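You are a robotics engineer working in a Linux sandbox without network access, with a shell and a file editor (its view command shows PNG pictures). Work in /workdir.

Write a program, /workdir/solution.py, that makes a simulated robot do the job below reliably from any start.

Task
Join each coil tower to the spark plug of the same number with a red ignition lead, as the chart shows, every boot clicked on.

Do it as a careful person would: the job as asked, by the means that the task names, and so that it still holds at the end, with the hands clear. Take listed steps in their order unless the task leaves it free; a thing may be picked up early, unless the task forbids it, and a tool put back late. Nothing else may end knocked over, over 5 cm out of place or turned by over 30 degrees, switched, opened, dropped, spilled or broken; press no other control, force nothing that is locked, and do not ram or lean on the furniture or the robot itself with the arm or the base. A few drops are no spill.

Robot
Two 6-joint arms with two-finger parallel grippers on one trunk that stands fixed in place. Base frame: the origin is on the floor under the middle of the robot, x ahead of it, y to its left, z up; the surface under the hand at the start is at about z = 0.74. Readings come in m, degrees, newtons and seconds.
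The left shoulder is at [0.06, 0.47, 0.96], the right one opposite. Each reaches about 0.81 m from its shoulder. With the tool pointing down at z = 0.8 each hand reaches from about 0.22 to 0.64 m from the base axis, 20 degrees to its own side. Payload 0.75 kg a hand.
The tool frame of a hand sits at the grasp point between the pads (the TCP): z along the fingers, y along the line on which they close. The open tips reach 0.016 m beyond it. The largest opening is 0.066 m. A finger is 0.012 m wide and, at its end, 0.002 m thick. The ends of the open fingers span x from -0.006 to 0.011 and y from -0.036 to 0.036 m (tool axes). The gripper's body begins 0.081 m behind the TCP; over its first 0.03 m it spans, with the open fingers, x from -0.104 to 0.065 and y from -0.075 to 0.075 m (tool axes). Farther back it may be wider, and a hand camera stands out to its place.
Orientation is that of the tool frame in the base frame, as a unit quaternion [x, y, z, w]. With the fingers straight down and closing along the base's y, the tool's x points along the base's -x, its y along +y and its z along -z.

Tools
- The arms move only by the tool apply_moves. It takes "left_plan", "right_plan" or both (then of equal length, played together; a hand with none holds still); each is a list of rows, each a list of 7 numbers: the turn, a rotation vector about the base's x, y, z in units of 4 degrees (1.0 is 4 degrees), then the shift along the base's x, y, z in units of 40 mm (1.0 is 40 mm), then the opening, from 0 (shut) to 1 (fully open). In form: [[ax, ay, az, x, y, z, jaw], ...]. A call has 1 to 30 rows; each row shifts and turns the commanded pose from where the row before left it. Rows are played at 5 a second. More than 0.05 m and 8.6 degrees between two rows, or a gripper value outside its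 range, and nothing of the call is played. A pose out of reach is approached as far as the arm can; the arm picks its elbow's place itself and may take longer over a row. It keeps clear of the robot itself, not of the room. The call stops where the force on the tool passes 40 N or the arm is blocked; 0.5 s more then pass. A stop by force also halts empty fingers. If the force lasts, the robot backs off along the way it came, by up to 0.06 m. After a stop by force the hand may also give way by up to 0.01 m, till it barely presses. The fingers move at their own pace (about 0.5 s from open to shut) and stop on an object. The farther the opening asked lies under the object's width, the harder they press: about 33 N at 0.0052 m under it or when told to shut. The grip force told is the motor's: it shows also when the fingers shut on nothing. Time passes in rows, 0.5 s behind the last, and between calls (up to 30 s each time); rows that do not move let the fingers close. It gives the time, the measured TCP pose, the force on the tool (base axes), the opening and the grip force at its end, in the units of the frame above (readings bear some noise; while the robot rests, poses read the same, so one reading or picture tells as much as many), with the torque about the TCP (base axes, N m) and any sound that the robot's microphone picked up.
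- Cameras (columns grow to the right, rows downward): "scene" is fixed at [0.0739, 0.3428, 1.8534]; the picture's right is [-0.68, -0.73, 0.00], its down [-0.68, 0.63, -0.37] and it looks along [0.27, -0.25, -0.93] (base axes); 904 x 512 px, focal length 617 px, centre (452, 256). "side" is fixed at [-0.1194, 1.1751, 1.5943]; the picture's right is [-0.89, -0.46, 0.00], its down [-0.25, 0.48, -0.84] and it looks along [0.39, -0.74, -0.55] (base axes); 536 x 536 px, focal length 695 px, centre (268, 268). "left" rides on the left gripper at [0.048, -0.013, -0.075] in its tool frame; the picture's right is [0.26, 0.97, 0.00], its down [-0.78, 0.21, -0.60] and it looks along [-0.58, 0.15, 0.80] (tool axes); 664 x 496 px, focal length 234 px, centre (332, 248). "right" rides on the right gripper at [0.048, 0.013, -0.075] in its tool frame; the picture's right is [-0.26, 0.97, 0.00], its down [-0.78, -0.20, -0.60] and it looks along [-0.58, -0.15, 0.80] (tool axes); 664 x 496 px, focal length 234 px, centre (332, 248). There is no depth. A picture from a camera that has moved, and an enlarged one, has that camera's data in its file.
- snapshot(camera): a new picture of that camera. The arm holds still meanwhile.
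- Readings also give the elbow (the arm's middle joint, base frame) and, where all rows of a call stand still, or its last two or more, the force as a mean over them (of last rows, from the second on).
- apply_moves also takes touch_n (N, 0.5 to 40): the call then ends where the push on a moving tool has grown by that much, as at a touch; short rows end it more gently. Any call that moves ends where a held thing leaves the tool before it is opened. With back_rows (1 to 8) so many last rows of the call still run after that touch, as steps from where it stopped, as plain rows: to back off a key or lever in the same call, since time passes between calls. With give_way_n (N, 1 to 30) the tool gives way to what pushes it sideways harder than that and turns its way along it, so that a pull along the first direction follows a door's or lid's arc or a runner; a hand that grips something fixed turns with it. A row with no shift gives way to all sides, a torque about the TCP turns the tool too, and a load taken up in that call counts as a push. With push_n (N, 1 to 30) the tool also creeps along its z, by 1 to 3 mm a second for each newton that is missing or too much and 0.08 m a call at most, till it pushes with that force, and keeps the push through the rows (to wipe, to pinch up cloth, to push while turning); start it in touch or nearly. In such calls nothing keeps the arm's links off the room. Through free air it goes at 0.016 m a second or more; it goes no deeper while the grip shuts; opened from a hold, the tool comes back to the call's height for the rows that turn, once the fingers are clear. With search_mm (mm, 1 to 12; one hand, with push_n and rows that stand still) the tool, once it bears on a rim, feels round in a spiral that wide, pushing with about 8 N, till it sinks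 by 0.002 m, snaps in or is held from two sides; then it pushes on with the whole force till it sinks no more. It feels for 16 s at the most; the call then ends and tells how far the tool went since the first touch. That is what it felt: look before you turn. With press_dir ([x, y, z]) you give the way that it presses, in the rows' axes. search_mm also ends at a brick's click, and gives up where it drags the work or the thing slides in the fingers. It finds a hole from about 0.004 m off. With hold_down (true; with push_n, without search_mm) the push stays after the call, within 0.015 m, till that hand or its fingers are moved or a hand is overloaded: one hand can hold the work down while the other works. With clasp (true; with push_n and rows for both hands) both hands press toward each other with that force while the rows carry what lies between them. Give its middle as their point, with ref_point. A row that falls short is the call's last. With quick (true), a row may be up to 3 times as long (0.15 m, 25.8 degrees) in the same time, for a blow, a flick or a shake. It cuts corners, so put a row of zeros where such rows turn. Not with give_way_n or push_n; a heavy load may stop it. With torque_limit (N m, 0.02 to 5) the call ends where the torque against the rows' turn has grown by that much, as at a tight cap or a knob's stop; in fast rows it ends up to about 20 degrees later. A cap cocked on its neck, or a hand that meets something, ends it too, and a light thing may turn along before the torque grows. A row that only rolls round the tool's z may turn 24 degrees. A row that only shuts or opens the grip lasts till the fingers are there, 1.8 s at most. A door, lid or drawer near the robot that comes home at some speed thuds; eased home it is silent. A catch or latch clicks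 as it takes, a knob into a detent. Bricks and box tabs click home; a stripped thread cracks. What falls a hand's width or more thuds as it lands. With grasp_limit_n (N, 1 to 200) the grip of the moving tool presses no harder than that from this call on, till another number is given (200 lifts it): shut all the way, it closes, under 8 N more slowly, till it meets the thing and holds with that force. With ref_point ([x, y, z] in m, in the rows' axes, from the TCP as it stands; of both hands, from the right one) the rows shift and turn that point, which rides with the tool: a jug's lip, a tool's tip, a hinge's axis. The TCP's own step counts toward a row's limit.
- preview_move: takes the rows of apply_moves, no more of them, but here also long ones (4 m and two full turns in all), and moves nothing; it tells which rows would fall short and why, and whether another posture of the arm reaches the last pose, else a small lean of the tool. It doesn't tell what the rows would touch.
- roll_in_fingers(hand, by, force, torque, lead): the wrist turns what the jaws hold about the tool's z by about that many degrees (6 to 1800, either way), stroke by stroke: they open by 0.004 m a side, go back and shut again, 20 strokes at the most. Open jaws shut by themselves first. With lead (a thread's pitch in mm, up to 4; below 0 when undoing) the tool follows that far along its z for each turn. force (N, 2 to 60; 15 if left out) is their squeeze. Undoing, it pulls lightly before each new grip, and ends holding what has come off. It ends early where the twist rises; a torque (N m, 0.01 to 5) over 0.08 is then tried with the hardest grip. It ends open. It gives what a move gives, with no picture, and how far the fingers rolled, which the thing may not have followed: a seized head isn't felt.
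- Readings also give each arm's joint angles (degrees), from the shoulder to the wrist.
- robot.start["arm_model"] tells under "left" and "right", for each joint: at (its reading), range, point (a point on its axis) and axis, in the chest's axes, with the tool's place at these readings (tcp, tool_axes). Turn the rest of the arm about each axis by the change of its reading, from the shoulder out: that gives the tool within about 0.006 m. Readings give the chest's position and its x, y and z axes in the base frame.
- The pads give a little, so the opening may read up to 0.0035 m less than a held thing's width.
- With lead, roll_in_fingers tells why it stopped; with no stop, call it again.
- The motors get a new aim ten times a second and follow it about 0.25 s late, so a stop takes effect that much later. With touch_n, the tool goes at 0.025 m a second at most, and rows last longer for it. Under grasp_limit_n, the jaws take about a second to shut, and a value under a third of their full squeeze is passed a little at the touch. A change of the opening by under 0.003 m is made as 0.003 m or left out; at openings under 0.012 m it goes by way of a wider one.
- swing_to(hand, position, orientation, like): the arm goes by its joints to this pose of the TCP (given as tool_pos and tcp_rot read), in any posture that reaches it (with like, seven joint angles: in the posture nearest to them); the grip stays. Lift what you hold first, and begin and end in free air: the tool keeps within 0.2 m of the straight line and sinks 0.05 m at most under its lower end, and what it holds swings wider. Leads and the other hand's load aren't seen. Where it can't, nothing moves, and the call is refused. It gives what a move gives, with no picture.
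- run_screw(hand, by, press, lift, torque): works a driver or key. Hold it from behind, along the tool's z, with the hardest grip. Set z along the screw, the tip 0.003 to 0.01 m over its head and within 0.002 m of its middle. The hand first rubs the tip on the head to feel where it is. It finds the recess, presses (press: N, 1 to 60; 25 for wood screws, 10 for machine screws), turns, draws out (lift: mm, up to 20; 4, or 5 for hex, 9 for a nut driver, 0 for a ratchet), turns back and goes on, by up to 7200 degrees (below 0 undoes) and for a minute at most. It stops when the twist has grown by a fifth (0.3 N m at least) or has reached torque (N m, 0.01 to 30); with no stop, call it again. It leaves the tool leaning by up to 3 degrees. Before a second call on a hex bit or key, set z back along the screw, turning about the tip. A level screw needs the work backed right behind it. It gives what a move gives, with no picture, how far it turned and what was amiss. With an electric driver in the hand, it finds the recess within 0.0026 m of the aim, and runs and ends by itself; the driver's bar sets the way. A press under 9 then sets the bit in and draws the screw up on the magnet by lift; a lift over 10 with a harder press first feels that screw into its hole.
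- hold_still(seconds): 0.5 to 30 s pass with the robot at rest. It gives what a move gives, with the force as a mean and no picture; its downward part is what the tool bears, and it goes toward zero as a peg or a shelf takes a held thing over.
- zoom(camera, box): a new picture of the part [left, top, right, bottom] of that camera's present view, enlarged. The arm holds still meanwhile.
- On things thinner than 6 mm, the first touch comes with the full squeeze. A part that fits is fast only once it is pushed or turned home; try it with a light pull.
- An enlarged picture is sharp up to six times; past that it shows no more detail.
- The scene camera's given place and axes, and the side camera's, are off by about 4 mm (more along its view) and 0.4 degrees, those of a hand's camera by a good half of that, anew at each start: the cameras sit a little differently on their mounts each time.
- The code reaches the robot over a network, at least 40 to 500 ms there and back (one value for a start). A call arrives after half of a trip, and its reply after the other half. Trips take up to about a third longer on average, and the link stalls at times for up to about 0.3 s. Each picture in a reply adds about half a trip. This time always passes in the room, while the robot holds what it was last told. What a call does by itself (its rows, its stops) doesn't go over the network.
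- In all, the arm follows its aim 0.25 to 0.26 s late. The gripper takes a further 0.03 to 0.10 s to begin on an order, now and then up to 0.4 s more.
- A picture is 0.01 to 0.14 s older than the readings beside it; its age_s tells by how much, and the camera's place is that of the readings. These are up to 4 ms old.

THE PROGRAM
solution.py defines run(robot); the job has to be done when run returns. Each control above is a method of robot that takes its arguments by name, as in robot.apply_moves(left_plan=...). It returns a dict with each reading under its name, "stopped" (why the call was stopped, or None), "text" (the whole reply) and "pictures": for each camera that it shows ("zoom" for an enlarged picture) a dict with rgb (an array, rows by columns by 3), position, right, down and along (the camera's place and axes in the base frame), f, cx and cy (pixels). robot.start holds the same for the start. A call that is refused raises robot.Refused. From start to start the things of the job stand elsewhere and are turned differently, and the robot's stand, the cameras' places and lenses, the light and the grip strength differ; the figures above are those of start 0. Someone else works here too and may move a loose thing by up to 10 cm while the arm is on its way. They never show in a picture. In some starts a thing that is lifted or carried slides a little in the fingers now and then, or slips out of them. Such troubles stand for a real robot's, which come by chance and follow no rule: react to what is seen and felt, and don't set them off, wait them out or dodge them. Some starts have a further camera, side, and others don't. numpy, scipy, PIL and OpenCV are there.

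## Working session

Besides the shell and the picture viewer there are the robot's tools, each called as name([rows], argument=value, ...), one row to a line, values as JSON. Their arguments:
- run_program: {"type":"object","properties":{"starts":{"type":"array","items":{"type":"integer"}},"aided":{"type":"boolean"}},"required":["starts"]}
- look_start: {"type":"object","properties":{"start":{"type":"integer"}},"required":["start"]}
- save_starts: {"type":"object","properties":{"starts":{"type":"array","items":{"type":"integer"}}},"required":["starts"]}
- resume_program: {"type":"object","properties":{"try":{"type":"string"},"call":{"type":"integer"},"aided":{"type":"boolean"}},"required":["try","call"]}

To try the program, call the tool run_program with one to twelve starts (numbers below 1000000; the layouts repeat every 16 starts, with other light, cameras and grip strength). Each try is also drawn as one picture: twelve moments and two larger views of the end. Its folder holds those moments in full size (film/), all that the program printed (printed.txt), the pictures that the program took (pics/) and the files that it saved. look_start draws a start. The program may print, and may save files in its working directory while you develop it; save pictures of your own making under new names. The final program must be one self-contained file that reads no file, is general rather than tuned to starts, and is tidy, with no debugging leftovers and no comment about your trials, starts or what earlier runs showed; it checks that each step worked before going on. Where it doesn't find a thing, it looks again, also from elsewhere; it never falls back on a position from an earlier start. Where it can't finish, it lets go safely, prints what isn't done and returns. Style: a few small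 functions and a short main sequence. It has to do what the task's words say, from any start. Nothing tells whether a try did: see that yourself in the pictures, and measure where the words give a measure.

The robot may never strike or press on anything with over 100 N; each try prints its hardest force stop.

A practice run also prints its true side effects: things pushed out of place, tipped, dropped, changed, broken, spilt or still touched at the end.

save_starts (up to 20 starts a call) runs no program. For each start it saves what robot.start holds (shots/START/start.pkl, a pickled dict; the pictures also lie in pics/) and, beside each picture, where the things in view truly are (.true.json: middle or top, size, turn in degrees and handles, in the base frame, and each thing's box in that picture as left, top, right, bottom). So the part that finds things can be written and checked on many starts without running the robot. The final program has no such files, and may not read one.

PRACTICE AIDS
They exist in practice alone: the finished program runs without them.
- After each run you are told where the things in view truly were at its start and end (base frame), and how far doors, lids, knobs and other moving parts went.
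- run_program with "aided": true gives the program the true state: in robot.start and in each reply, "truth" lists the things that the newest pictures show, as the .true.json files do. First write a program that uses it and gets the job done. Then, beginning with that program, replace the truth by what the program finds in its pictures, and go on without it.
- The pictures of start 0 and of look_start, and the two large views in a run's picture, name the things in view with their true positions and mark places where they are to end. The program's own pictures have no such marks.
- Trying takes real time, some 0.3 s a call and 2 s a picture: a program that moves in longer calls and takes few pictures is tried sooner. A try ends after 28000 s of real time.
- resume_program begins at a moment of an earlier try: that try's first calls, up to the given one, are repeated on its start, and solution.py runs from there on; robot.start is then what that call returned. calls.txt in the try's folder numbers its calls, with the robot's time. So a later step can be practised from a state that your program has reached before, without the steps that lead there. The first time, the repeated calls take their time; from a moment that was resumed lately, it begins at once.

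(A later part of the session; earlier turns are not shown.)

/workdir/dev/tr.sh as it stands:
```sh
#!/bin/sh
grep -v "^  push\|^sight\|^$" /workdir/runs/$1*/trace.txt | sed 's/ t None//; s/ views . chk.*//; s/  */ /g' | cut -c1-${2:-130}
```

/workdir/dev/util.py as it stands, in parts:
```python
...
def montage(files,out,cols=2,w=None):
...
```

View /workdir/runs/033_start111/d025_view.jpg

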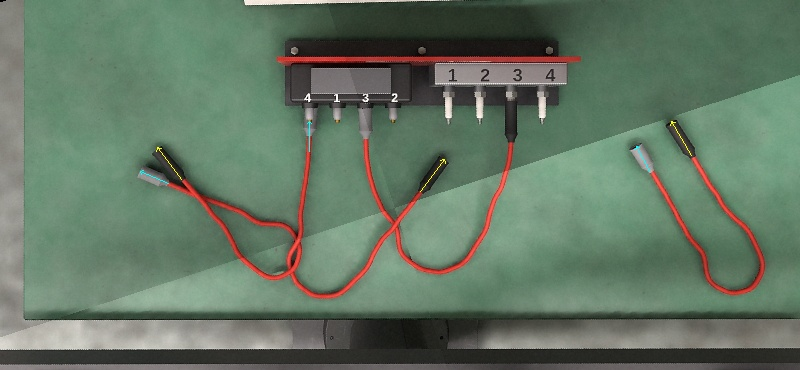

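View /workdir/runs/033_start111/d026_lying.jpg

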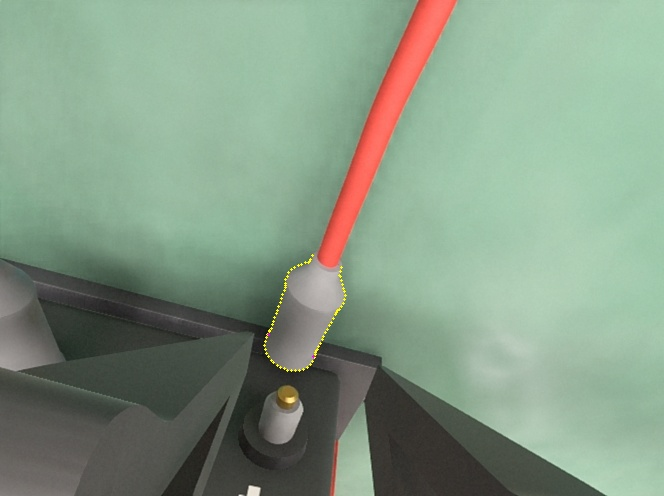

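```bash
cd /workdir && dev/tr.sh 033_start119 110 | grep -v "^down\|^aim\|^held\|^lying" | awk '{printf "%s%s", $0, (/^VIEW/ ? " ; " : " ; ")} END{print ""}' | sed 's/VIEW/\nVIEW/g' | sed -E 's/ [tp][01]\.[0-9]+//g' | cut -c1-260
```

```text
VIEW 16 call 46 ; partner leads -1.1:#4[0.33 0.27] -4.0:#2[-0.26 -0.32] -4.1:#1[0.4 0.34] -1.9:#3[-0.23 -0.28] ; grasp l plug 4 c 1.1 [0.55 0.25] [-30. 22. 0.] LAY [ 0.42 -0.04] -30.0 ; lifted 54 z 0.8283 w 0.011 [-0.5 0.2 -3.7] ; 
VIEW 18 call 69 ; partner leads -5.0:#4[ 0.3 -0.04] -1.9:#1[0.27 0.23] -6.0:#2[-0.26 -0.32] -3.9:#3[-0.23 -0.28] ; grasp l plug 1 c 1.0 [0.43 0.21] [-30. 22. 0.] SEAT ; lifted 81 z 0.8316 w 0.0 [-0.5 0.4 -3.9] ; the grasp failed ; 
VIEW 20 call 90 ; partner leads -5.1:#4[ 0.28 -0.03] -5.7:#2[-0.26 -0.32] -1.9:#1[0.26 0.23] -4.0:#3[-0.23 -0.28] ; grasp l plug 1 c 0.7 [0.42 0.21] [-30. 22. 0.] SEAT ; lifted 102 z 0.8296 w 0.0106 [-0.5 -0.2 -4.7] ; 
VIEW 24 call 139 ; partner 25 [ 3.4 3.4 56.9 79.3] totals [ 0.5 0. 69.9 94.1 56.6] len 0.51 ; grasp l tower 1 c 1.1 wish [0.42 0.28] [0.42 0.22] [45. 22. 0.] LAY [0.43 0.29] 15.0 ; lifted 147 z 0.8295 w 0.0196 [-0.2 0.4 -3.1] ; 
VIEW 27 call 161 ; partner 28 [ 5.6 3.4 45.7 64.1] totals [ 3. 0. 58.8 79. 56.6] len 0.504 ; grasp l tower 1 c 1.6 wish [0.44 0.3 ] [0.44 0.24] [52. 30. 0.] LAY [0.44 0.29] 15.0 ; lifted 169 z 0.8307 w 0.0187 [-0.1 0.3 -3.6] ; 
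VIEW 30 call 183 ; partner 31 [ 5.4 3.5 44.9 63. ] totals [ 3. 0. 57.9 77.6 56.5] len 0.504 ; grasp l tower 1 c 1.9 wish [0.42 0.33] [0.42 0.27] [ 60. 22. -10.] LAY [0.49 0.29] -0.0 ; lifted 191 z 0.8328 w 0.0189 [ 0. -0.3 -4.3] ; 
VIEW 33 call 205 ; partner 34 [ 3.4 46.1 65.3 6.1] totals [ 0. 59.1 80.1 3.9 56.6] len 0.498 ; grasp l tower 1 c 3.9 [0.49 0.22] [-142. 10. 33.] LAY [0.52 0.29] 15.0 ; lifted 214 z 0.8303 w 0.0 [ 1.2 -0.6 -3.1] ; the grasp failed ; 
VIEW 36 call 224 ; partner 37 [46. 65.5 3.6 6. ] totals [58.6 80.1 0. 3.3 56.4] len 0.504 ; TAKE_OFF plug 1 ; grasp r plug 1 c 3.9 [ 0.48 -0.06] [ 0. 22. 0.] LAY [ 0.44 -0.46] -45.0 ; the boot does not come off plug 1 ; 
VIEW 38 call 258 ; partner 39 [46.1 64.6 3.8 5.4] totals [58.7 78.9 0. 2.3 56.2] len 0.51 ; TAKE_OFF plug 1 ; grasp r plug 1 c 3.9 [ 0.48 -0.06] [ 0. 22. 0.] LAY [ 0.44 -0.46] -45.0 ; 
VIEW 40 call 300 ; partner leads -2.9:#4[0.08 0.05] -10.0:#3[-0.26 -0.32] -7.9:#1[-0.23 -0.26] -12.0:#2[-0.24 -0.41] ; grasp r plug 4 c 0.2 [0.44 0.03] [ 60. 22. -10.] SEAT ; lifted 308 z 0.8263 w 0.0112 [-0.8 0.4 -2.8] ; 
VIEW 44 call 344 ; partner 45 [ 3.1 34.7 12.3 19.2] totals [ 0. 49.7 9.7 16.1 56.9] len 0.504 ; grasp l tower 4 c 0.0 [0.39 0.04] [45. 22. 0.] SEAT ; lifted 352 z 0.8214 w 0.0187 [-0.3 1.2 -2.9] ; 
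VIEW 49 call 386 ; partner leads -6.0:#3[-0.26 -0.32] -3.9:#1[-0.23 -0.26] -8.0:#2[-0.24 -0.41] ; grasp r plug 1 c 0.0 [ 0.41 -0.28] [-30. 22. 0.] SEAT ; lifted 398 z 0.8333 w 0.011 [-0.3 0. -3.9] ; 
VIEW 53 call 436 ; partner 54 [26.4 35.3 4.3] totals [22.1 49. 0. 55.7] len 0.504 ; grasp r tower 1 c 0.5 [ 0.39 -0.18] [-68. 30. 0.] SEAT ; lifted 448 z 0.829 w 0.0187 [ 0.2 -0.4 -3. ] ; 
VIEW 58 call 489 ; partner leads -2.0:#3[-0.26 -0.32] -4.0:#2[-0.24 -0.41] ; grasp r tower 3 c 1.2 wish [ 0.4 -0.01] [ 0.55 -0.28] [15. 30. 0.] LAY [0.43 0.03] 15.0 ; lifted 497 z 0.8295 w 0.0187 [-0.3 -0.2 -2.8] ; 
VIEW 60 call 512 ; partner leads -1.9:#2[-0.16 -0.29] -3.9:#3[ 0.07 -0.42] ; grasp r tower 2 c 1.7 wish [0.4 0.04] [ 0.33 -0.18] [52. 10. 0.] LAY [0.35 0.02] 30.0 ; lifted 520 z 0.8353 w 0.0187 [-0.6 -0.2 -2.8] ; 
VIEW 62 call 535 ; partner leads -1.8:#3[ 0.05 -0.22] -4.0:#2[ 0.03 -0.33] ; grasp r tower 3 c 3.0 wish [ 0.29 -0.01] [0.41 0.03] [38. 22. 0.] LAY [ 0.38 -0.09] -30.0 ; lifted 543 z 0.8238 w 0.0198 [ 0.6 0.2 -4.3] ; 
VIEW 64 call 558 ; partner leads -2.5:#3[-0.05 -0.16] -4.1:#2[ 0.06 -0.23] ; grasp r plug 3 c 0.7 [ 0.4 -0.18] [-15. 30. 0.] SEAT ; lifted 570 z 0.8297 w 0.0086 [ 1.4 1.7 -3.4] ; STOP 572 stopped in row 1 (right hand): the held thing left the tool; the command
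VIEW 66 call 581 ; partner leads -3.1:#3[ 0.03 -0.23] -2.7:#2[-0.03 -0.14] ; HOIST tower 2 ; grasp r tower 2 c 1.9 wish [0.4 0.04] [ 0.4 -0.05] [ 8. 22. 0.] LAY [0.43 0.03] 15.0 ; lifted 593 z 0.8254 w 0.0185 [-0.5 0.2 -4.1] ; 
VIEW 68 call 615 ; partner leads -2.1:#3[ 0.05 -0.33] -3.4:#2[-0. -0.38] ; grasp r plug 3 c 0.8 [ 0.33 -0.35] [-52. 22. 0.] SEAT ; lifted 628 z 0.8362 w 0.011 [-0.3 -0.3 -3.7] ; 
VIEW 72 call 663 ; partner 73 [3.4 3.6] totals [ 3.1 0. 56.4] len 0.492 ; grasp r tower 3 c 2.5 wish [0.42 0.03] [ 0.42 -0.03] [ 8. 22. 0.] LAY [ 0.4 -0.09] -0.0 ; lifted 675 z 0.8239 w 0.0 [-0.6 0. -2.1] ; the grasp failed ; 
VIEW 75 call 684 ; partner 76 [9.7 3.7] totals [ 9.5 0. 56.3] len 0.486 ; grasp l tower 3 c 1.4 [ 0.42 -0.04] [-0. 22. 0.] SEAT ; lifted 696 z 0.8231 w 0.0 [-0.2 0.7 -3. ] ; the grasp failed ; 
VIEW 78 call 705 ; partner 79 [3.5 3.8] totals [ 3.9 0. 56.2] len 0.486 ; grasp l tower 3 c 3.4 wish [0.42 0.02] [ 0.42 -0.04] [-0. 22. 0.] LAY [0.43 0.05] 15.0 ; lifted 717 z 0.8249 w 0.0 [ 0.5 -1.8 -2.9] ; the grasp failed ; 
VIEW 81 call 726 ; partner 82 [3.6 4. ] totals [ 3.9 0. 56. ] len 0.48 ; grasp r tower 3 c 2.0 [ 0.42 -0.03] [ 8. 30. 0.] SEAT ; lifted 738 z 0.8234 w 0.0 [-0.2 -0.5 -3.3] ; the grasp failed ; 
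VIEW 84 call 747 ; partner 85 [3.3 3.9] totals [ 2.5 0. 56.1] len 0.48 ; grasp r tower 3 c 0.8 [ 0.42 -0.03] [ 8. 22. 10.] SEAT ; lifted 759 z 0.8259 w 0.0 [ 0.2 0. -3.1] ; the grasp failed ; 
VIEW 87 call 768 ; partner 88 [3.7 3.9] totals [ 3.5 0. 56.1] len 0.48 ; TAKE_OFF plug 3 ; grasp r plug 3 c 0.3 [ 0.48 -0.15] [ 0. 22. 0.] LAY [ 0.42 -0.46] -45.0 ; 
VIEW 89 call 820 ; partner leads -1.8:#3[-0.03 -0.22] -4.0:#2[-0.22 -0.43] ; grasp r plug 3 c 1.2 [ 0.44 -0.24] [-22. 30. 0.] SEAT ; lifted 828 z 0.8288 w 0.0 [-0.9 -0.5 -2.7] ; the grasp failed ; 
VIEW 91 call 847 ; partner leads 0.2:#3[-0.03 -0.22] -4.0:#2[-0.23 -0.43] ; grasp r plug 3 c 0.7 [ 0.44 -0.24] [-15. 22. 0.] SEAT ; lifted 855 z 0.8331 w 0.0103 [-0.6 0.2 -3.9] ; 
VIEW 95 call 901 ; partner 96 [27. 6.3] totals [20.8 0. 53.7] len 0.51 ; TAKE_OFF plug 3 ; grasp r plug 3 c 0.7 [ 0.48 -0.15] [ 0. 22. 0.] LAY [ 0.44 -0.4 ] -45.0 ; 
VIEW 97 call 948 ; partner leads -2.0:#3[-0.27 -0.38] -4.0:#2[-0.23 -0.43] ; grasp r tower 3 c 1.1 wish [ 0.4 -0.01] [ 0.47 -0.29] [-8. 22. 0.] LAY [ 0.38 -0.06] 45.0 ; lifted 956 z 0.834 w 0.0187 [-0.1 0.7 -4.1] ; 
VIEW 99 call 971 ; partner leads -1.9:#3[-0.04 -0.38] -4.0:#2[-0.23 -0.43] ; grasp r plug 3 c 0.0 [ 0.45 -0.4 ] [-30. 22. 0.] SEAT ; lifted 980 z 0.8331 w 0.011 [-1. 0.4 -3.9] ; 
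VIEW 103 call 1015 ; partner 104 [26.7 3.8] totals [34. 0. 56.2] len 0.504 ; grasp r tower 3 c 2.4 [ 0.42 -0.02] [22. 22. 0.] SEAT ; lifted 1027 z 0.8278 w 0.0 [-0.4 1.4 -2.2] ; the grasp failed ; 
VIEW 106 call 1036 ; partner 107 [26.5 3.7] totals [34.1 0. 56.3] len 0.504 ; grasp r tower 3 c 2.8 [ 0.42 -0.02] [22. 30. 0.] SEAT ; lifted 1048 z 0.8268 w 0.0 [-0.3 -0.4 -3.7] ; the grasp failed ; 
VIEW 109 call 1057 ; partner 110 [25.9 3.5] totals [33.8 0. 56.5] len 0.504 ; grasp l tower 3 c 1.3 [ 0.43 -0.01] [ 22. 22. -22.] SEAT ; lifted 1069 z 0.8196 w 0.0 [ 0.4 0.9 -3.6] ; the grasp failed ; 
VIEW 112 call 1078 ; partner 113 [ 3.5 25.8] totals [ 0. 33.9 56.5] len 0.504 ; TAKE_OFF plug 3 ; grasp r plug 3 c 1.3 [ 0.48 -0.15] [ 0. 22. 0.] LAY [ 0.44 -0.4 ] -45.0 ; 
VIEW 114 call 1122 ; partner leads -2.0:#3[-0.21 -0.37] -4.0:#2[-0.23 -0.43] ; grasp r tower 3 c 2.1 wish [ 0.4 -0.01] [ 0.41 -0.23] [30. 22. 0.] LAY [ 0.38 -0.06] 30.0 ; lifted 1130 z 0.8352 w 0.0187 [-1.1 0.3 -3.9] ; 
VIEW 116 call 1145 ; partner leads -2.0:#2[-0.24 -0.39] -3.9:#3[-0.03 -0.42] ; grasp r tower 2 c 1.5 wish [0.4 0.04] [ 0.48 -0.26] [-8. 22. 0.] LAY [0.43 0.03] 15.0 ; lifted 1153 z 0.8319 w 0.0187 [-1.3 1.1 -4.2] ; 
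VIEW 118 call 1168 ; partner leads -2.0:#3[ 0.06 -0.27] -4.0:#2[-0.05 -0.41] ; grasp r plug 3 c -0.0 [ 0.42 -0.29] [-45. 22. 0.] SEAT ; lifted 1176 z 0.8312 w 0.011 [-0.9 0. -3.7] ; 
VIEW 122 call 1211 ; partner 123 [5.3 3.7] totals [12. 0. 56.3] len 0.504 ; grasp l tower 3 c 0.0 [0.42 0.03] [38. 22. 0.] SEAT ; lifted 1219 z 0.8273 w 0.0196 [-0.1 0.7 -3.5] ; 
VIEW 127 call 1251 ; partner leads 0.1:#2[-0.05 -0.41] ; grasp r tower 2 c 1.1 wish [0.4 0.04] [ 0.35 -0.07] [52. 22. 0.] LAY [ 0.37 -0.01] 15.0 ; lifted 1259 z 0.8313 w 0.0187 [-0.2 0.4 -3.6] ; 
VIEW 129 call 1274 ; partner leads 0.1:#2[ 0.02 -0.31] ; grasp r plug 2 c 0.0 [ 0.37 -0.33] [-38. 22. 0.] SEAT ; lifted 1283 z 0.8359 w 0.011 [-0.3 -0.7 -3.6] ; 
VIEW 133 call 1318 ; partner 134 [3.3 6. ] totals [ 0. 2.7 56.7] len 0.48 ; grasp l tower 2 c 2.0 wish [0.37 0.08] [0.37 0.02] [30. 22. 0.] LAY [0.4 0.18] 15.0 ; the boot is not where it was seen ; 
VIEW 136 call 1328 ; partner 137 [3.7 5.8] totals [ 0. 2.1 56.3] len 0.48 ; grasp l tower 2 c 2.4 wish [0.37 0.08] [0.37 0.02] [30. 22. 0.] LAY [0.4 0.18] 15.0 ; the boot is not where it was seen ; 
VIEW 139 call 1338 ; partner 140 [3.4 5.8] totals [ 0. 2.3 56.6] len 0.48 ; grasp l tower 2 c 2.7 wish [0.37 0.08] [0.37 0.02] [30. 22. 0.] LAY [0.4 0.18] 15.0 ; the boot is not where it was seen ; 
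VIEW 142 call 1348 ; partner 143 [3.6 5.8] totals [ 0. 2.2 56.4] len 0.48 ; grasp r tower 2 c 0.7 [0.37 0.02] [30. 22. 0.] SEAT ; lifted 1360 z 0.8263 w 0.0 [-0.5 0. -3.5] ; the grasp failed ; 
VIEW 145 call 1369 ; partner 146 [3.2] totals [ 0. 56.8] len 0.498 ; grasp r tower 2 c 0.7 [0.39 0.03] [30. 22. 0.] SEAT ; lifted 1381 z 0.8185 w 0.0158 [-0.1 0. -6.9] ; STOP 1383 stopped in row 7 (right hand): the held thing left the tool; the commanded pose 
VIEW 148 call 1402  ; partner 149 [] totals [0.] len 0 ; TAKE_OFF plug 2 ; grasp r plug 2 c 0.7 [ 0.48 -0.1 ] [ 0. 22. 0.] LAY [ 0.42 -0.46] -45.0 ; 
VIEW 150 call 1445 ; partner leads -0.0:#2[-0.18 -0.43] ; grasp r tower 2 c 1.3 wish [0.4 0.04] [ 0.36 -0.2 ] [45. 10. 0.] LAY [ 0.37 -0.03] 30.0 ; lifted 1453 z 0.8354 w 0.0187 [-0.4 -0.4 -3.6] ; 
VIEW 152 call 1468 ; partner leads 0.1:#2[-0.01 -0.35] ; grasp r plug 2 c 0.0 [ 0.4 -0.37] [-30. 22. 0.] SEAT ; lifted 1477 z 0.8352 w 0.011 [ 0.3 -0.1 -3.2] ; 
VIEW 156 call 1511 ; partner 157 [3.6] totals [ 0. 56.4] len 0.504 ; grasp l tower 2 c 0.0 [0.43 0.02] [15. 22. 0.] SEAT ; lifted 1519 z 0.8146 w 0.0187 [ 0.5 -0.7 -7.3] ; All four leads are clicked on. ; 
```

```bash
cd /workdir && cat dev/strip.py; dev/tr.sh 033_start123 110 | grep -v "^down\|^aim\|^lying" | awk '{printf "%s ; ", $0} END{print ""}' | sed 's/VIEW/\nVIEW/g' | sed -E 's/ [tp][01]\.[0-9]+//g' | cut -c1-300
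```

```text
import sys,glob; sys.path.insert(0,'/workdir/dev'); import util,cv2,numpy as np
n=int(sys.argv[1]); ims=[]
for r in sys.argv[2:]:
    for f in sorted(glob.glob(f'/workdir/runs/{r}*/d*_view.jpg')):
        im=np.ascontiguousarray(cv2.imread(f)[40:360,90:-90]); cv2.putText(im,r.split('start')[-1]+':'+f[-12:-9].lstrip('0'),(4,32),0,1.2,(0,255,255),2); ims.append(im)
    while len(ims)%n: ims.append(ims[0]*0)
util.montage(ims,'/workdir/pics/m.png',n,1900//n)

VIEW 14 call 42 ; partner leads -3.0:#4[0.28 0.22] -4.0:#1[0.46 0.39] 0.1:#3[-0.21 -0.22] -3.9:#2[-0.25 -0.31] ; grasp r tower 3 c 0.9 [ 0.43 -0.24] [45. 22. 0.] SEAT ; lifted 50 z 0.8335 w 0.0187 [ 0. 0. -3.3] ; held 16 0 0.82 [-0.1 0.2 1.1] [ 0.5 0.2 -0. ] 0.0 ; 
VIEW 18 call 89 ; partner 19 [94.3 64.9 50.1 4. ] totals [108.6 79.1 64.4 0. 56. ] len 0.498 ; grasp r plug 3 c 0.0 [ 0.44 -0.19] [-45. 22. 0.] SEAT ; lifted 97 z 0.8277 w 0.011 [ 0.8 0.9 -4. ] ; held 21 0 0.82 [-2.6 -0.2 0.1] [-0.2 -1.7 -0. ] 0.28 ; 
VIEW 23 call 132 ; partner leads 0.1:#2[-0.25 -0.31] -4.0:#1[0.46 0.39] 1.0:#4[0.28 0.22] ; grasp l plug 4 c 1.1 [0.46 0.18] [-30. 22. 0.] LAY [ 0.44 -0.09] -45.0 ; lifted 140 z 0.8323 w 0.011 [-0.6 0.3 -4. ] ; 
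VIEW 25 call 155 ; partner leads -1.9:#2[-0.25 -0.31] 0.1:#4[ 0.3 -0.06] -4.0:#1[0.46 0.39] ; grasp l tower 4 c 0.0 [0.5 0.26] [38. 22. 0.] SEAT ; lifted 163 z 0.8278 w 0.0189 [ 0. -0.2 -3.4] ; held 27 0 0.77 [0.2 0.4 1.1] [ 0.7 0.2 -0. ] 0.0 ; 
VIEW 29 call 195 ; partner 30 [74. 4.1 73.9] totals [88. 0. 88.1 55.9] len 0.504 ; grasp r plug 4 c 0.2 [ 0.4 -0.05] [-52. 10. 0.] SEAT ; lifted 203 z 0.824 w 0.0096 [ 0.7 0.6 -3.3] ; held 32 0 0.53 [-5.7 -0.4 10.8] [-1.7 -5. -0.2] 0.18 ; 
VIEW 34 call 238 ; partner leads 0.1:#2[-0.25 -0.31] -0.0:#1[0.46 0.39] ; grasp r tower 2 c 1.1 wish [0.46 0.02] [ 0.58 -0.29] [ 8. 22. 0.] LAY [0.46 0. ] 45.0 ; lifted 246 z 0.8252 w 0.0187 [ 0. 0.3 -3.6] ; 
VIEW 36 call 261 ; partner leads 0.2:#2[ 0.03 -0.31] -2.0:#1[0.46 0.39] ; grasp r plug 2 c 0.0 [ 0.55 -0.35] [-30. 22. 0.] SEAT ; lifted 270 z 0.828 w 0.011 [ 0.2 -0.2 -4.2] ; held 38 0 0.81 [-4. -0. 0.4] [ 0.1 -0.8 0. ] 0.29 ; 
VIEW 40 call 306 ; partner 41 [62.8 3.3] totals [77.7 0. 56.7] len 0.492 ; TAKE_OFF plug 2 ; grasp r plug 2 c 0.0 [ 0.54 -0.12] [-0. 22. 0.] LAY [ 0.47 -0.48] -45.0 ; the boot does not come off plug 2 ; 
VIEW 42 call 340 ; partner 43 [62.9 3.4] totals [77.4 0. 56.6] len 0.498 ; TAKE_OFF plug 2 ; grasp r plug 2 c 0.0 [ 0.54 -0.12] [-0. 22. 0.] LAY [ 0.47 -0.48] -45.0 ; 
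VIEW 44 call 383 ; partner leads 0.0:#2[-0.2 -0.44] -0.0:#1[0.46 0.39] ; grasp r tower 2 c 1.1 wish [0.46 0.02] [ 0.45 -0.23] [30. 22. 0.] LAY [0.46 0. ] 45.0 ; lifted 391 z 0.8311 w 0.0187 [ 1.1 0.2 -3.4] ; 
VIEW 46 call 406 ; partner leads 0.2:#2[ 0.04 -0.37] -2.0:#1[0.46 0.39] ; grasp r plug 2 c 0.0 [ 0.46 -0.41] [-52. 22. 0.] SEAT ; lifted 415 z 0.8305 w 0.011 [-0.4 0.4 -3.1] ; held 48 0 0.69 [-2.5 -0.2 0. ] [-0.3 -1.2 -0. ] 0.36 ; the boot does not lie right in the fingers ; 
VIEW 49 call 433 ; partner leads -3.9:#1[0.46 0.39] 0.3:#2[-0.05 -0.07] ; grasp r tower 2 c 2.4 wish [0.46 0.02] [ 0.44 -0.09] [-0. 22. 0.] LAY [ 0.46 -0.01] 15.0 ; lifted 441 z 0.8251 w 0.0187 [ 0.1 0.4 -3.1] ; 
VIEW 51 call 456 ; partner leads 0.1:#2[ 0.02 -0.06] -4.0:#1[0.46 0.39] ; grasp r plug 2 c -0.2 [ 0.47 -0.1 ] [ 8. 22. -10.] SEAT ; lifted 464 z 0.8261 w 0.011 [ 0.3 0. -3.1] ; held 53 0 0.84 [-1.8 0. 4.3] [ 0.3 -0.1 0. ] 0.38 ; the boot does not lie right in the fingers ; 
VIEW 54 call 482 ; partner leads -4.2:#1[0.46 0.39] 0.6:#2[-0.01 -0.09] ; HOIST tower 2 ; grasp l tower 2 c 1.8 wish [0.46 0.02] [ 0.45 -0.05] [ -0. 22. -10.] LAY [0.47 0.35] 45.0 ; lifted 490 z 0.8185 w 0.0195 [ 0.2 -0.6 -2.7] ; 
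VIEW 56 call 513 ; partner leads -4.1:#1[0.46 0.39] 0.5:#2[0.38 0.23] ; grasp l plug 2 c 1.7 [0.55 0.19] [ 8. 22. -10.] LAY [ 0.42 -0.07] -30.0 ; lifted 521 z 0.8289 w 0.0107 [-0.3 -0.3 -3.9] ; 
VIEW 58 call 536 ; partner leads 0.8:#2[ 0.29 -0.04] -2.8:#1[0.46 0.39] ; grasp l tower 2 c -0.0 [0.44 0.25] [38. 22. 0.] SEAT ; lifted 544 z 0.831 w 0.0187 [-0.9 -0.3 -3.8] ; held 60 0 0.86 [-1.1 0.3 0.4] [0.7 0.2 0. ] 0.0 ; 
VIEW 62 call 577 ; partner 63 [63.3 4. ] totals [77.4 0. 56. ] len 0.504 ; grasp r plug 2 c 0.0 [ 0.49 -0.08] [-8. 22. 0.] SEAT ; lifted 585 z 0.8238 w 0.011 [ 0.3 -0.1 -4.1] ; held 65 0 0.87 [-1.1 -0.2 1. ] [-0.2 -1.9 -0. ] 0.35 ; the boot does not lie right in the fingers ; 
VIEW 66 call 602 ; partner 67 [64.7 4.1] totals [78.7 0. 55.9] len 0.504 ; grasp r plug 2 c 0.0 [ 0.45 -0.15] [-38. 22. 0.] SEAT ; lifted 614 z 0.8252 w 0.011 [-0.3 0.4 -3.1] ; held 69 0 0.86 [-2.2 -0.1 -6.6] [-0.1 1.8 0. ] 0.3 ; 
VIEW 71 call 648 ; partner leads -0.0:#1[0.46 0.39] ; grasp l tower 1 c 0.0 [0.6 0.42] [-8. 22. 0.] SEAT ; lifted 657 z 0.8269 w 0.0187 [-0.9 0.3 -4.1] ; held 73 0 0.86 [-2.3 -0.1 1. ] [-0.3 -0.5 -0. ] 0.0 ; 
VIEW 75 call 689 ; partner 76 [4.5] totals [ 0. 55.5] len 0.492 ; grasp l plug 1 c 0.4 [0.37 0.24] [90. 30. 0.] SEAT ; lifted 697 z 0.83 w 0.011 [ 0.2 0.6 -2.9] ; held 78 0 0.79 [-4.1 0.2 -0.7] [ 0.2 -0.7 0. ] 0.09 ; All four leads are clicked on. ; 
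```

```bash
cd /workdir && cat dev/util.py | grep -n "def montage" -A8; python3 - <<'E'
import sys; sys.path.insert(0,'dev'); import util,cv2,glob
g=lambda r,n: cv2.imread(glob.glob(f'runs/033_start{r}/d{n:03d}_*')[0])
util.montage([g(123,48),g(123,65),g(123,38),g(123,36)[:,150:-150],g(123,40)[:,150:-150],g(123,46)[:,150:-150]],'pics/m.png',3,600)
E
```

```text
21:def montage(files,out,cols=2,w=None):
22-    ims=[cv2.imread(f) if isinstance(f,str) else f for f in files]
23-    h0,w0=ims[0].shape[:2]
24-    w=w or w0; h=int(h0*w/w0)
25-    o=[]
26-    for f,i in zip(files,ims):
27-        s=min(w/i.shape[1],h/i.shape[0]); j=cv2.resize(i,None,fx=s,fy=s,interpolation=cv2.INTER_AREA)[:h,:w]
28-        c=np.zeros((h,w,3),np.uint8); c[:j.shape[0],:j.shape[1]]=j
29-        if isinstance(f,str): cv2.putText(c,f.split('/')[-1][:-4],(3,14),0,0.5,(0,255,255),1)
```

View /workdir/pics/m.png

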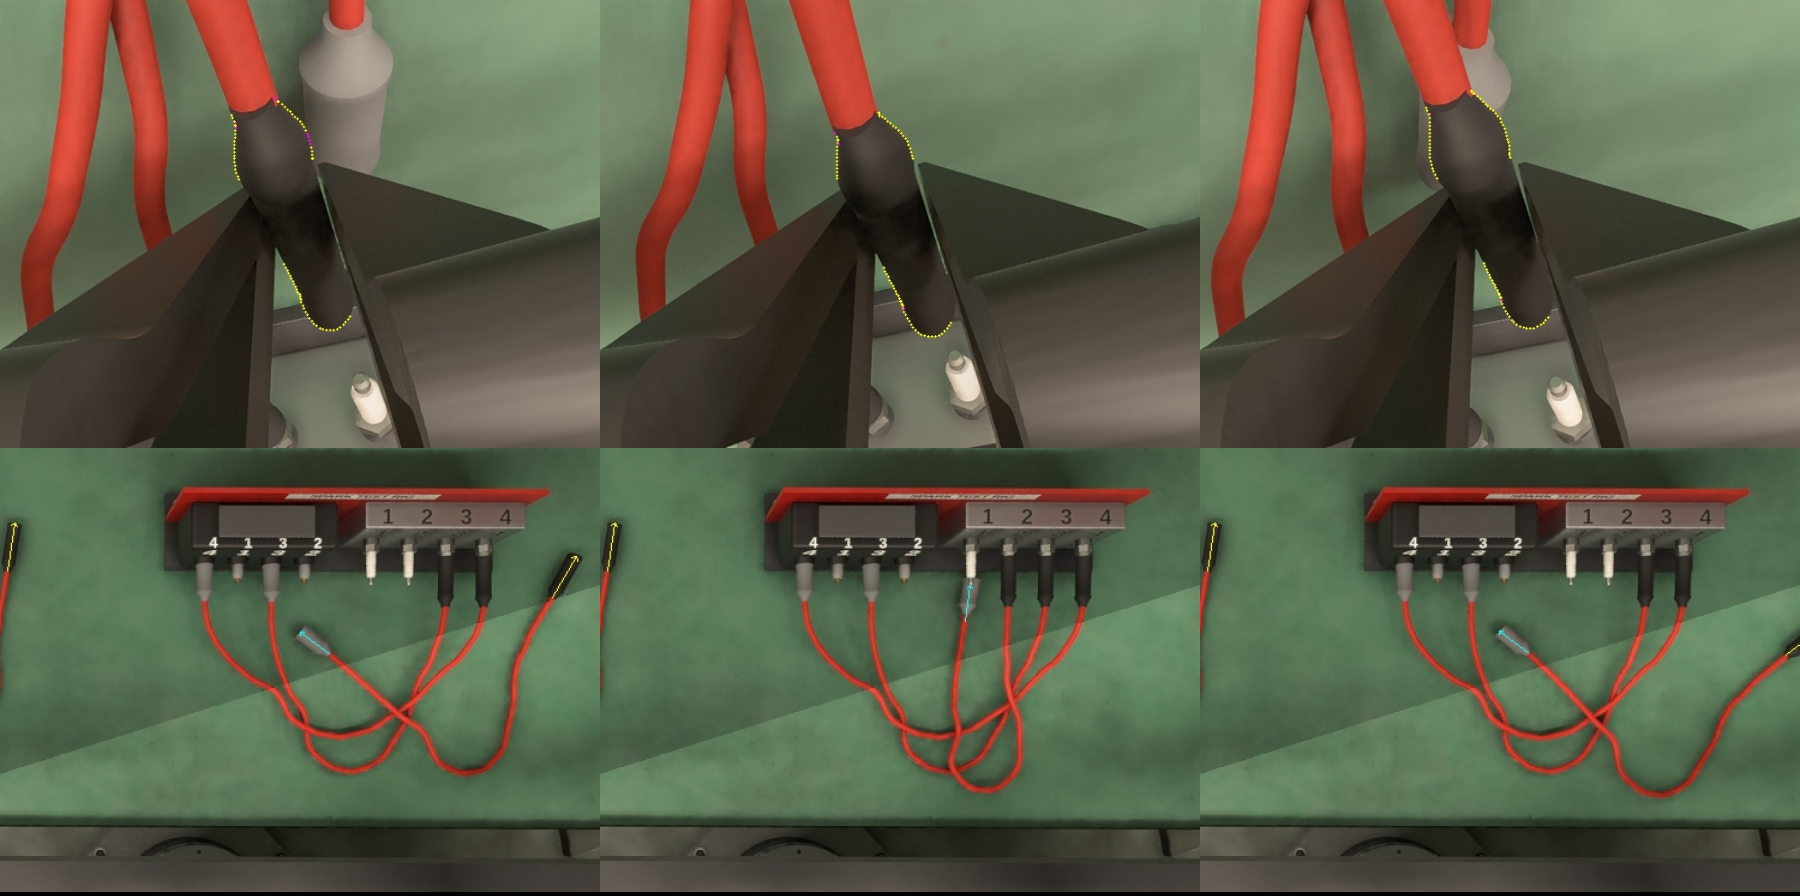

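```bash
cd /workdir && grep -B3 "the grasp failed" runs/033_start119/trace.txt | grep "^lying\|^down" | sed 's/  */ /g' | paste - - | cut -c1-170; grep -B1 "not where" runs/033_start119/trace.txt | grep ^lying; python3 - <<'E'
import sys; sys.path.insert(0,'dev'); import util,cv2,glob
g=lambda r,n: cv2.imread(glob.glob(f'runs/033_start{r}/d{n:03d}_*')[0])
util.montage([g(119,75)[:,150:-150],g(119,103)[:,150:-150],g(119,136)[:,150:-150],g(119,77),g(119,105),g(119,138)],'pics/m.png',3,600)
E
```

```text
lying 19 0.9 0.87 [-0.3 0.2 -1.5] [ 1.4 -0.2 0. ] True	down 79 [ 8.7 -4.9 14. ] [-0.4 0.5 -0.1] z 0.772 w 0.0297 [-1.7 -0.7 5.9]
lying 35 0.86 0.9 [-6.6 1.1 1.3] [ 0.5 -0. -0. ] False	down 212 [ 0.9 2.3 10. ] [ 1.1 0.2 -1.4] z 0.7676 w 0.0299 [-2.8 2.1 2.6]
lying 74 0.76 0.89 [-6.2 -2.5 2. ] [-6.5 -0.3 -0. ] True	down 673 [ 8.9 1. 25.6] [ 0.5 -0.1 -0.2] z 0.7872 w 0.0295 [2.1 6.9 4.7]
lying 77 0.79 0.88 [-2.3 -2.3 2.6] [ 0.9 -0.2 0. ] True	down 694 [ 9.6 -0.1 21.9] [ 0. 0.2 -0.1] z 0.7847 w 0.0295 [-3.9 2.1 6.4]
lying 80 0.74 0.86 [-2.1 -0.7 2.6] [ 1.7 -0.2 -0. ] True	down 715 [10. 0.4 17. ] [ 0.3 0.3 -0.2] z 0.7803 w 0.029 [-2.4 5.2 5. ]
lying 83 0.79 0.87 [-3.7 -0.8 1.8] [-4.4 -0.9 0. ] True	down 736 [10.7 2. 16. ] [0.7 0.4 0.4] z 0.7794 w 0.0295 [1.6 4. 4. ]
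lying 86 0.8 0.82 [-3.2 -1.5 1.7] [-3.4 -0.7 0. ] True	down 757 [ 7.3 8.3 18.7] [0.6 0.7 0.7] z 0.7811 w 0.0293 [2.2 5.2 5.1]
lying 90 0.85 0.83 [-3.1 1.5 -0.4] [2.8 0.5 0. ] False	down 826 [10.9 3. 12.6] [-0. 0.1 0.4] z 0.7727 w 0.0297 [1.5 2.2 4.8]
lying 105 0.79 0.86 [-5.2 1.4 2.5] [-1.7 -5. -0.1] True	down 1025 [ 6.7 4.3 18.7] [0.2 0.3 0.2] z 0.7831 w 0.0293 [-3.2 1.4 4.5]
lying 108 0.79 0.8 [-3.8 2. 1.5] [-0.6 -4.2 -0. ] True	down 1046 [10.3 2.2 15.8] [-0.2 0.3 -0.1] z 0.7806 w 0.0297 [-1.7 2. 5.5]
lying 111 0.68 0.85 [-3.6 1.6 1.3] [ 2.9 -3. -0.1] True	down 1067 [ 7.5 -6.6 12.3] [ 0.1 0.2 -0.2] z 0.7759 w 0.0295 [0.3 2. 4.8]
lying 144 0.66 0.76 [19.6 1.4 2.9] [-0.8 -4.7 -0. ] True	down 1358 [ 8.3 0.6 18.7] [-0.1 0.4 -0.2] z 0.783 w 0.0295 [-0.6 1.3 5.5]
lying 135 0.64 0.55 [17.8 -0.8  5.1] [ 0.7 -7.6 -0.8] True
lying 138 0.6 0.43 [16.9 -1.2  6.5] [ 0.9 -9.7 -0.9] True
lying 141 0.65 0.45 [15.9 -0.9  6. ] [ 1.4 -9.6 -0.7] True
```

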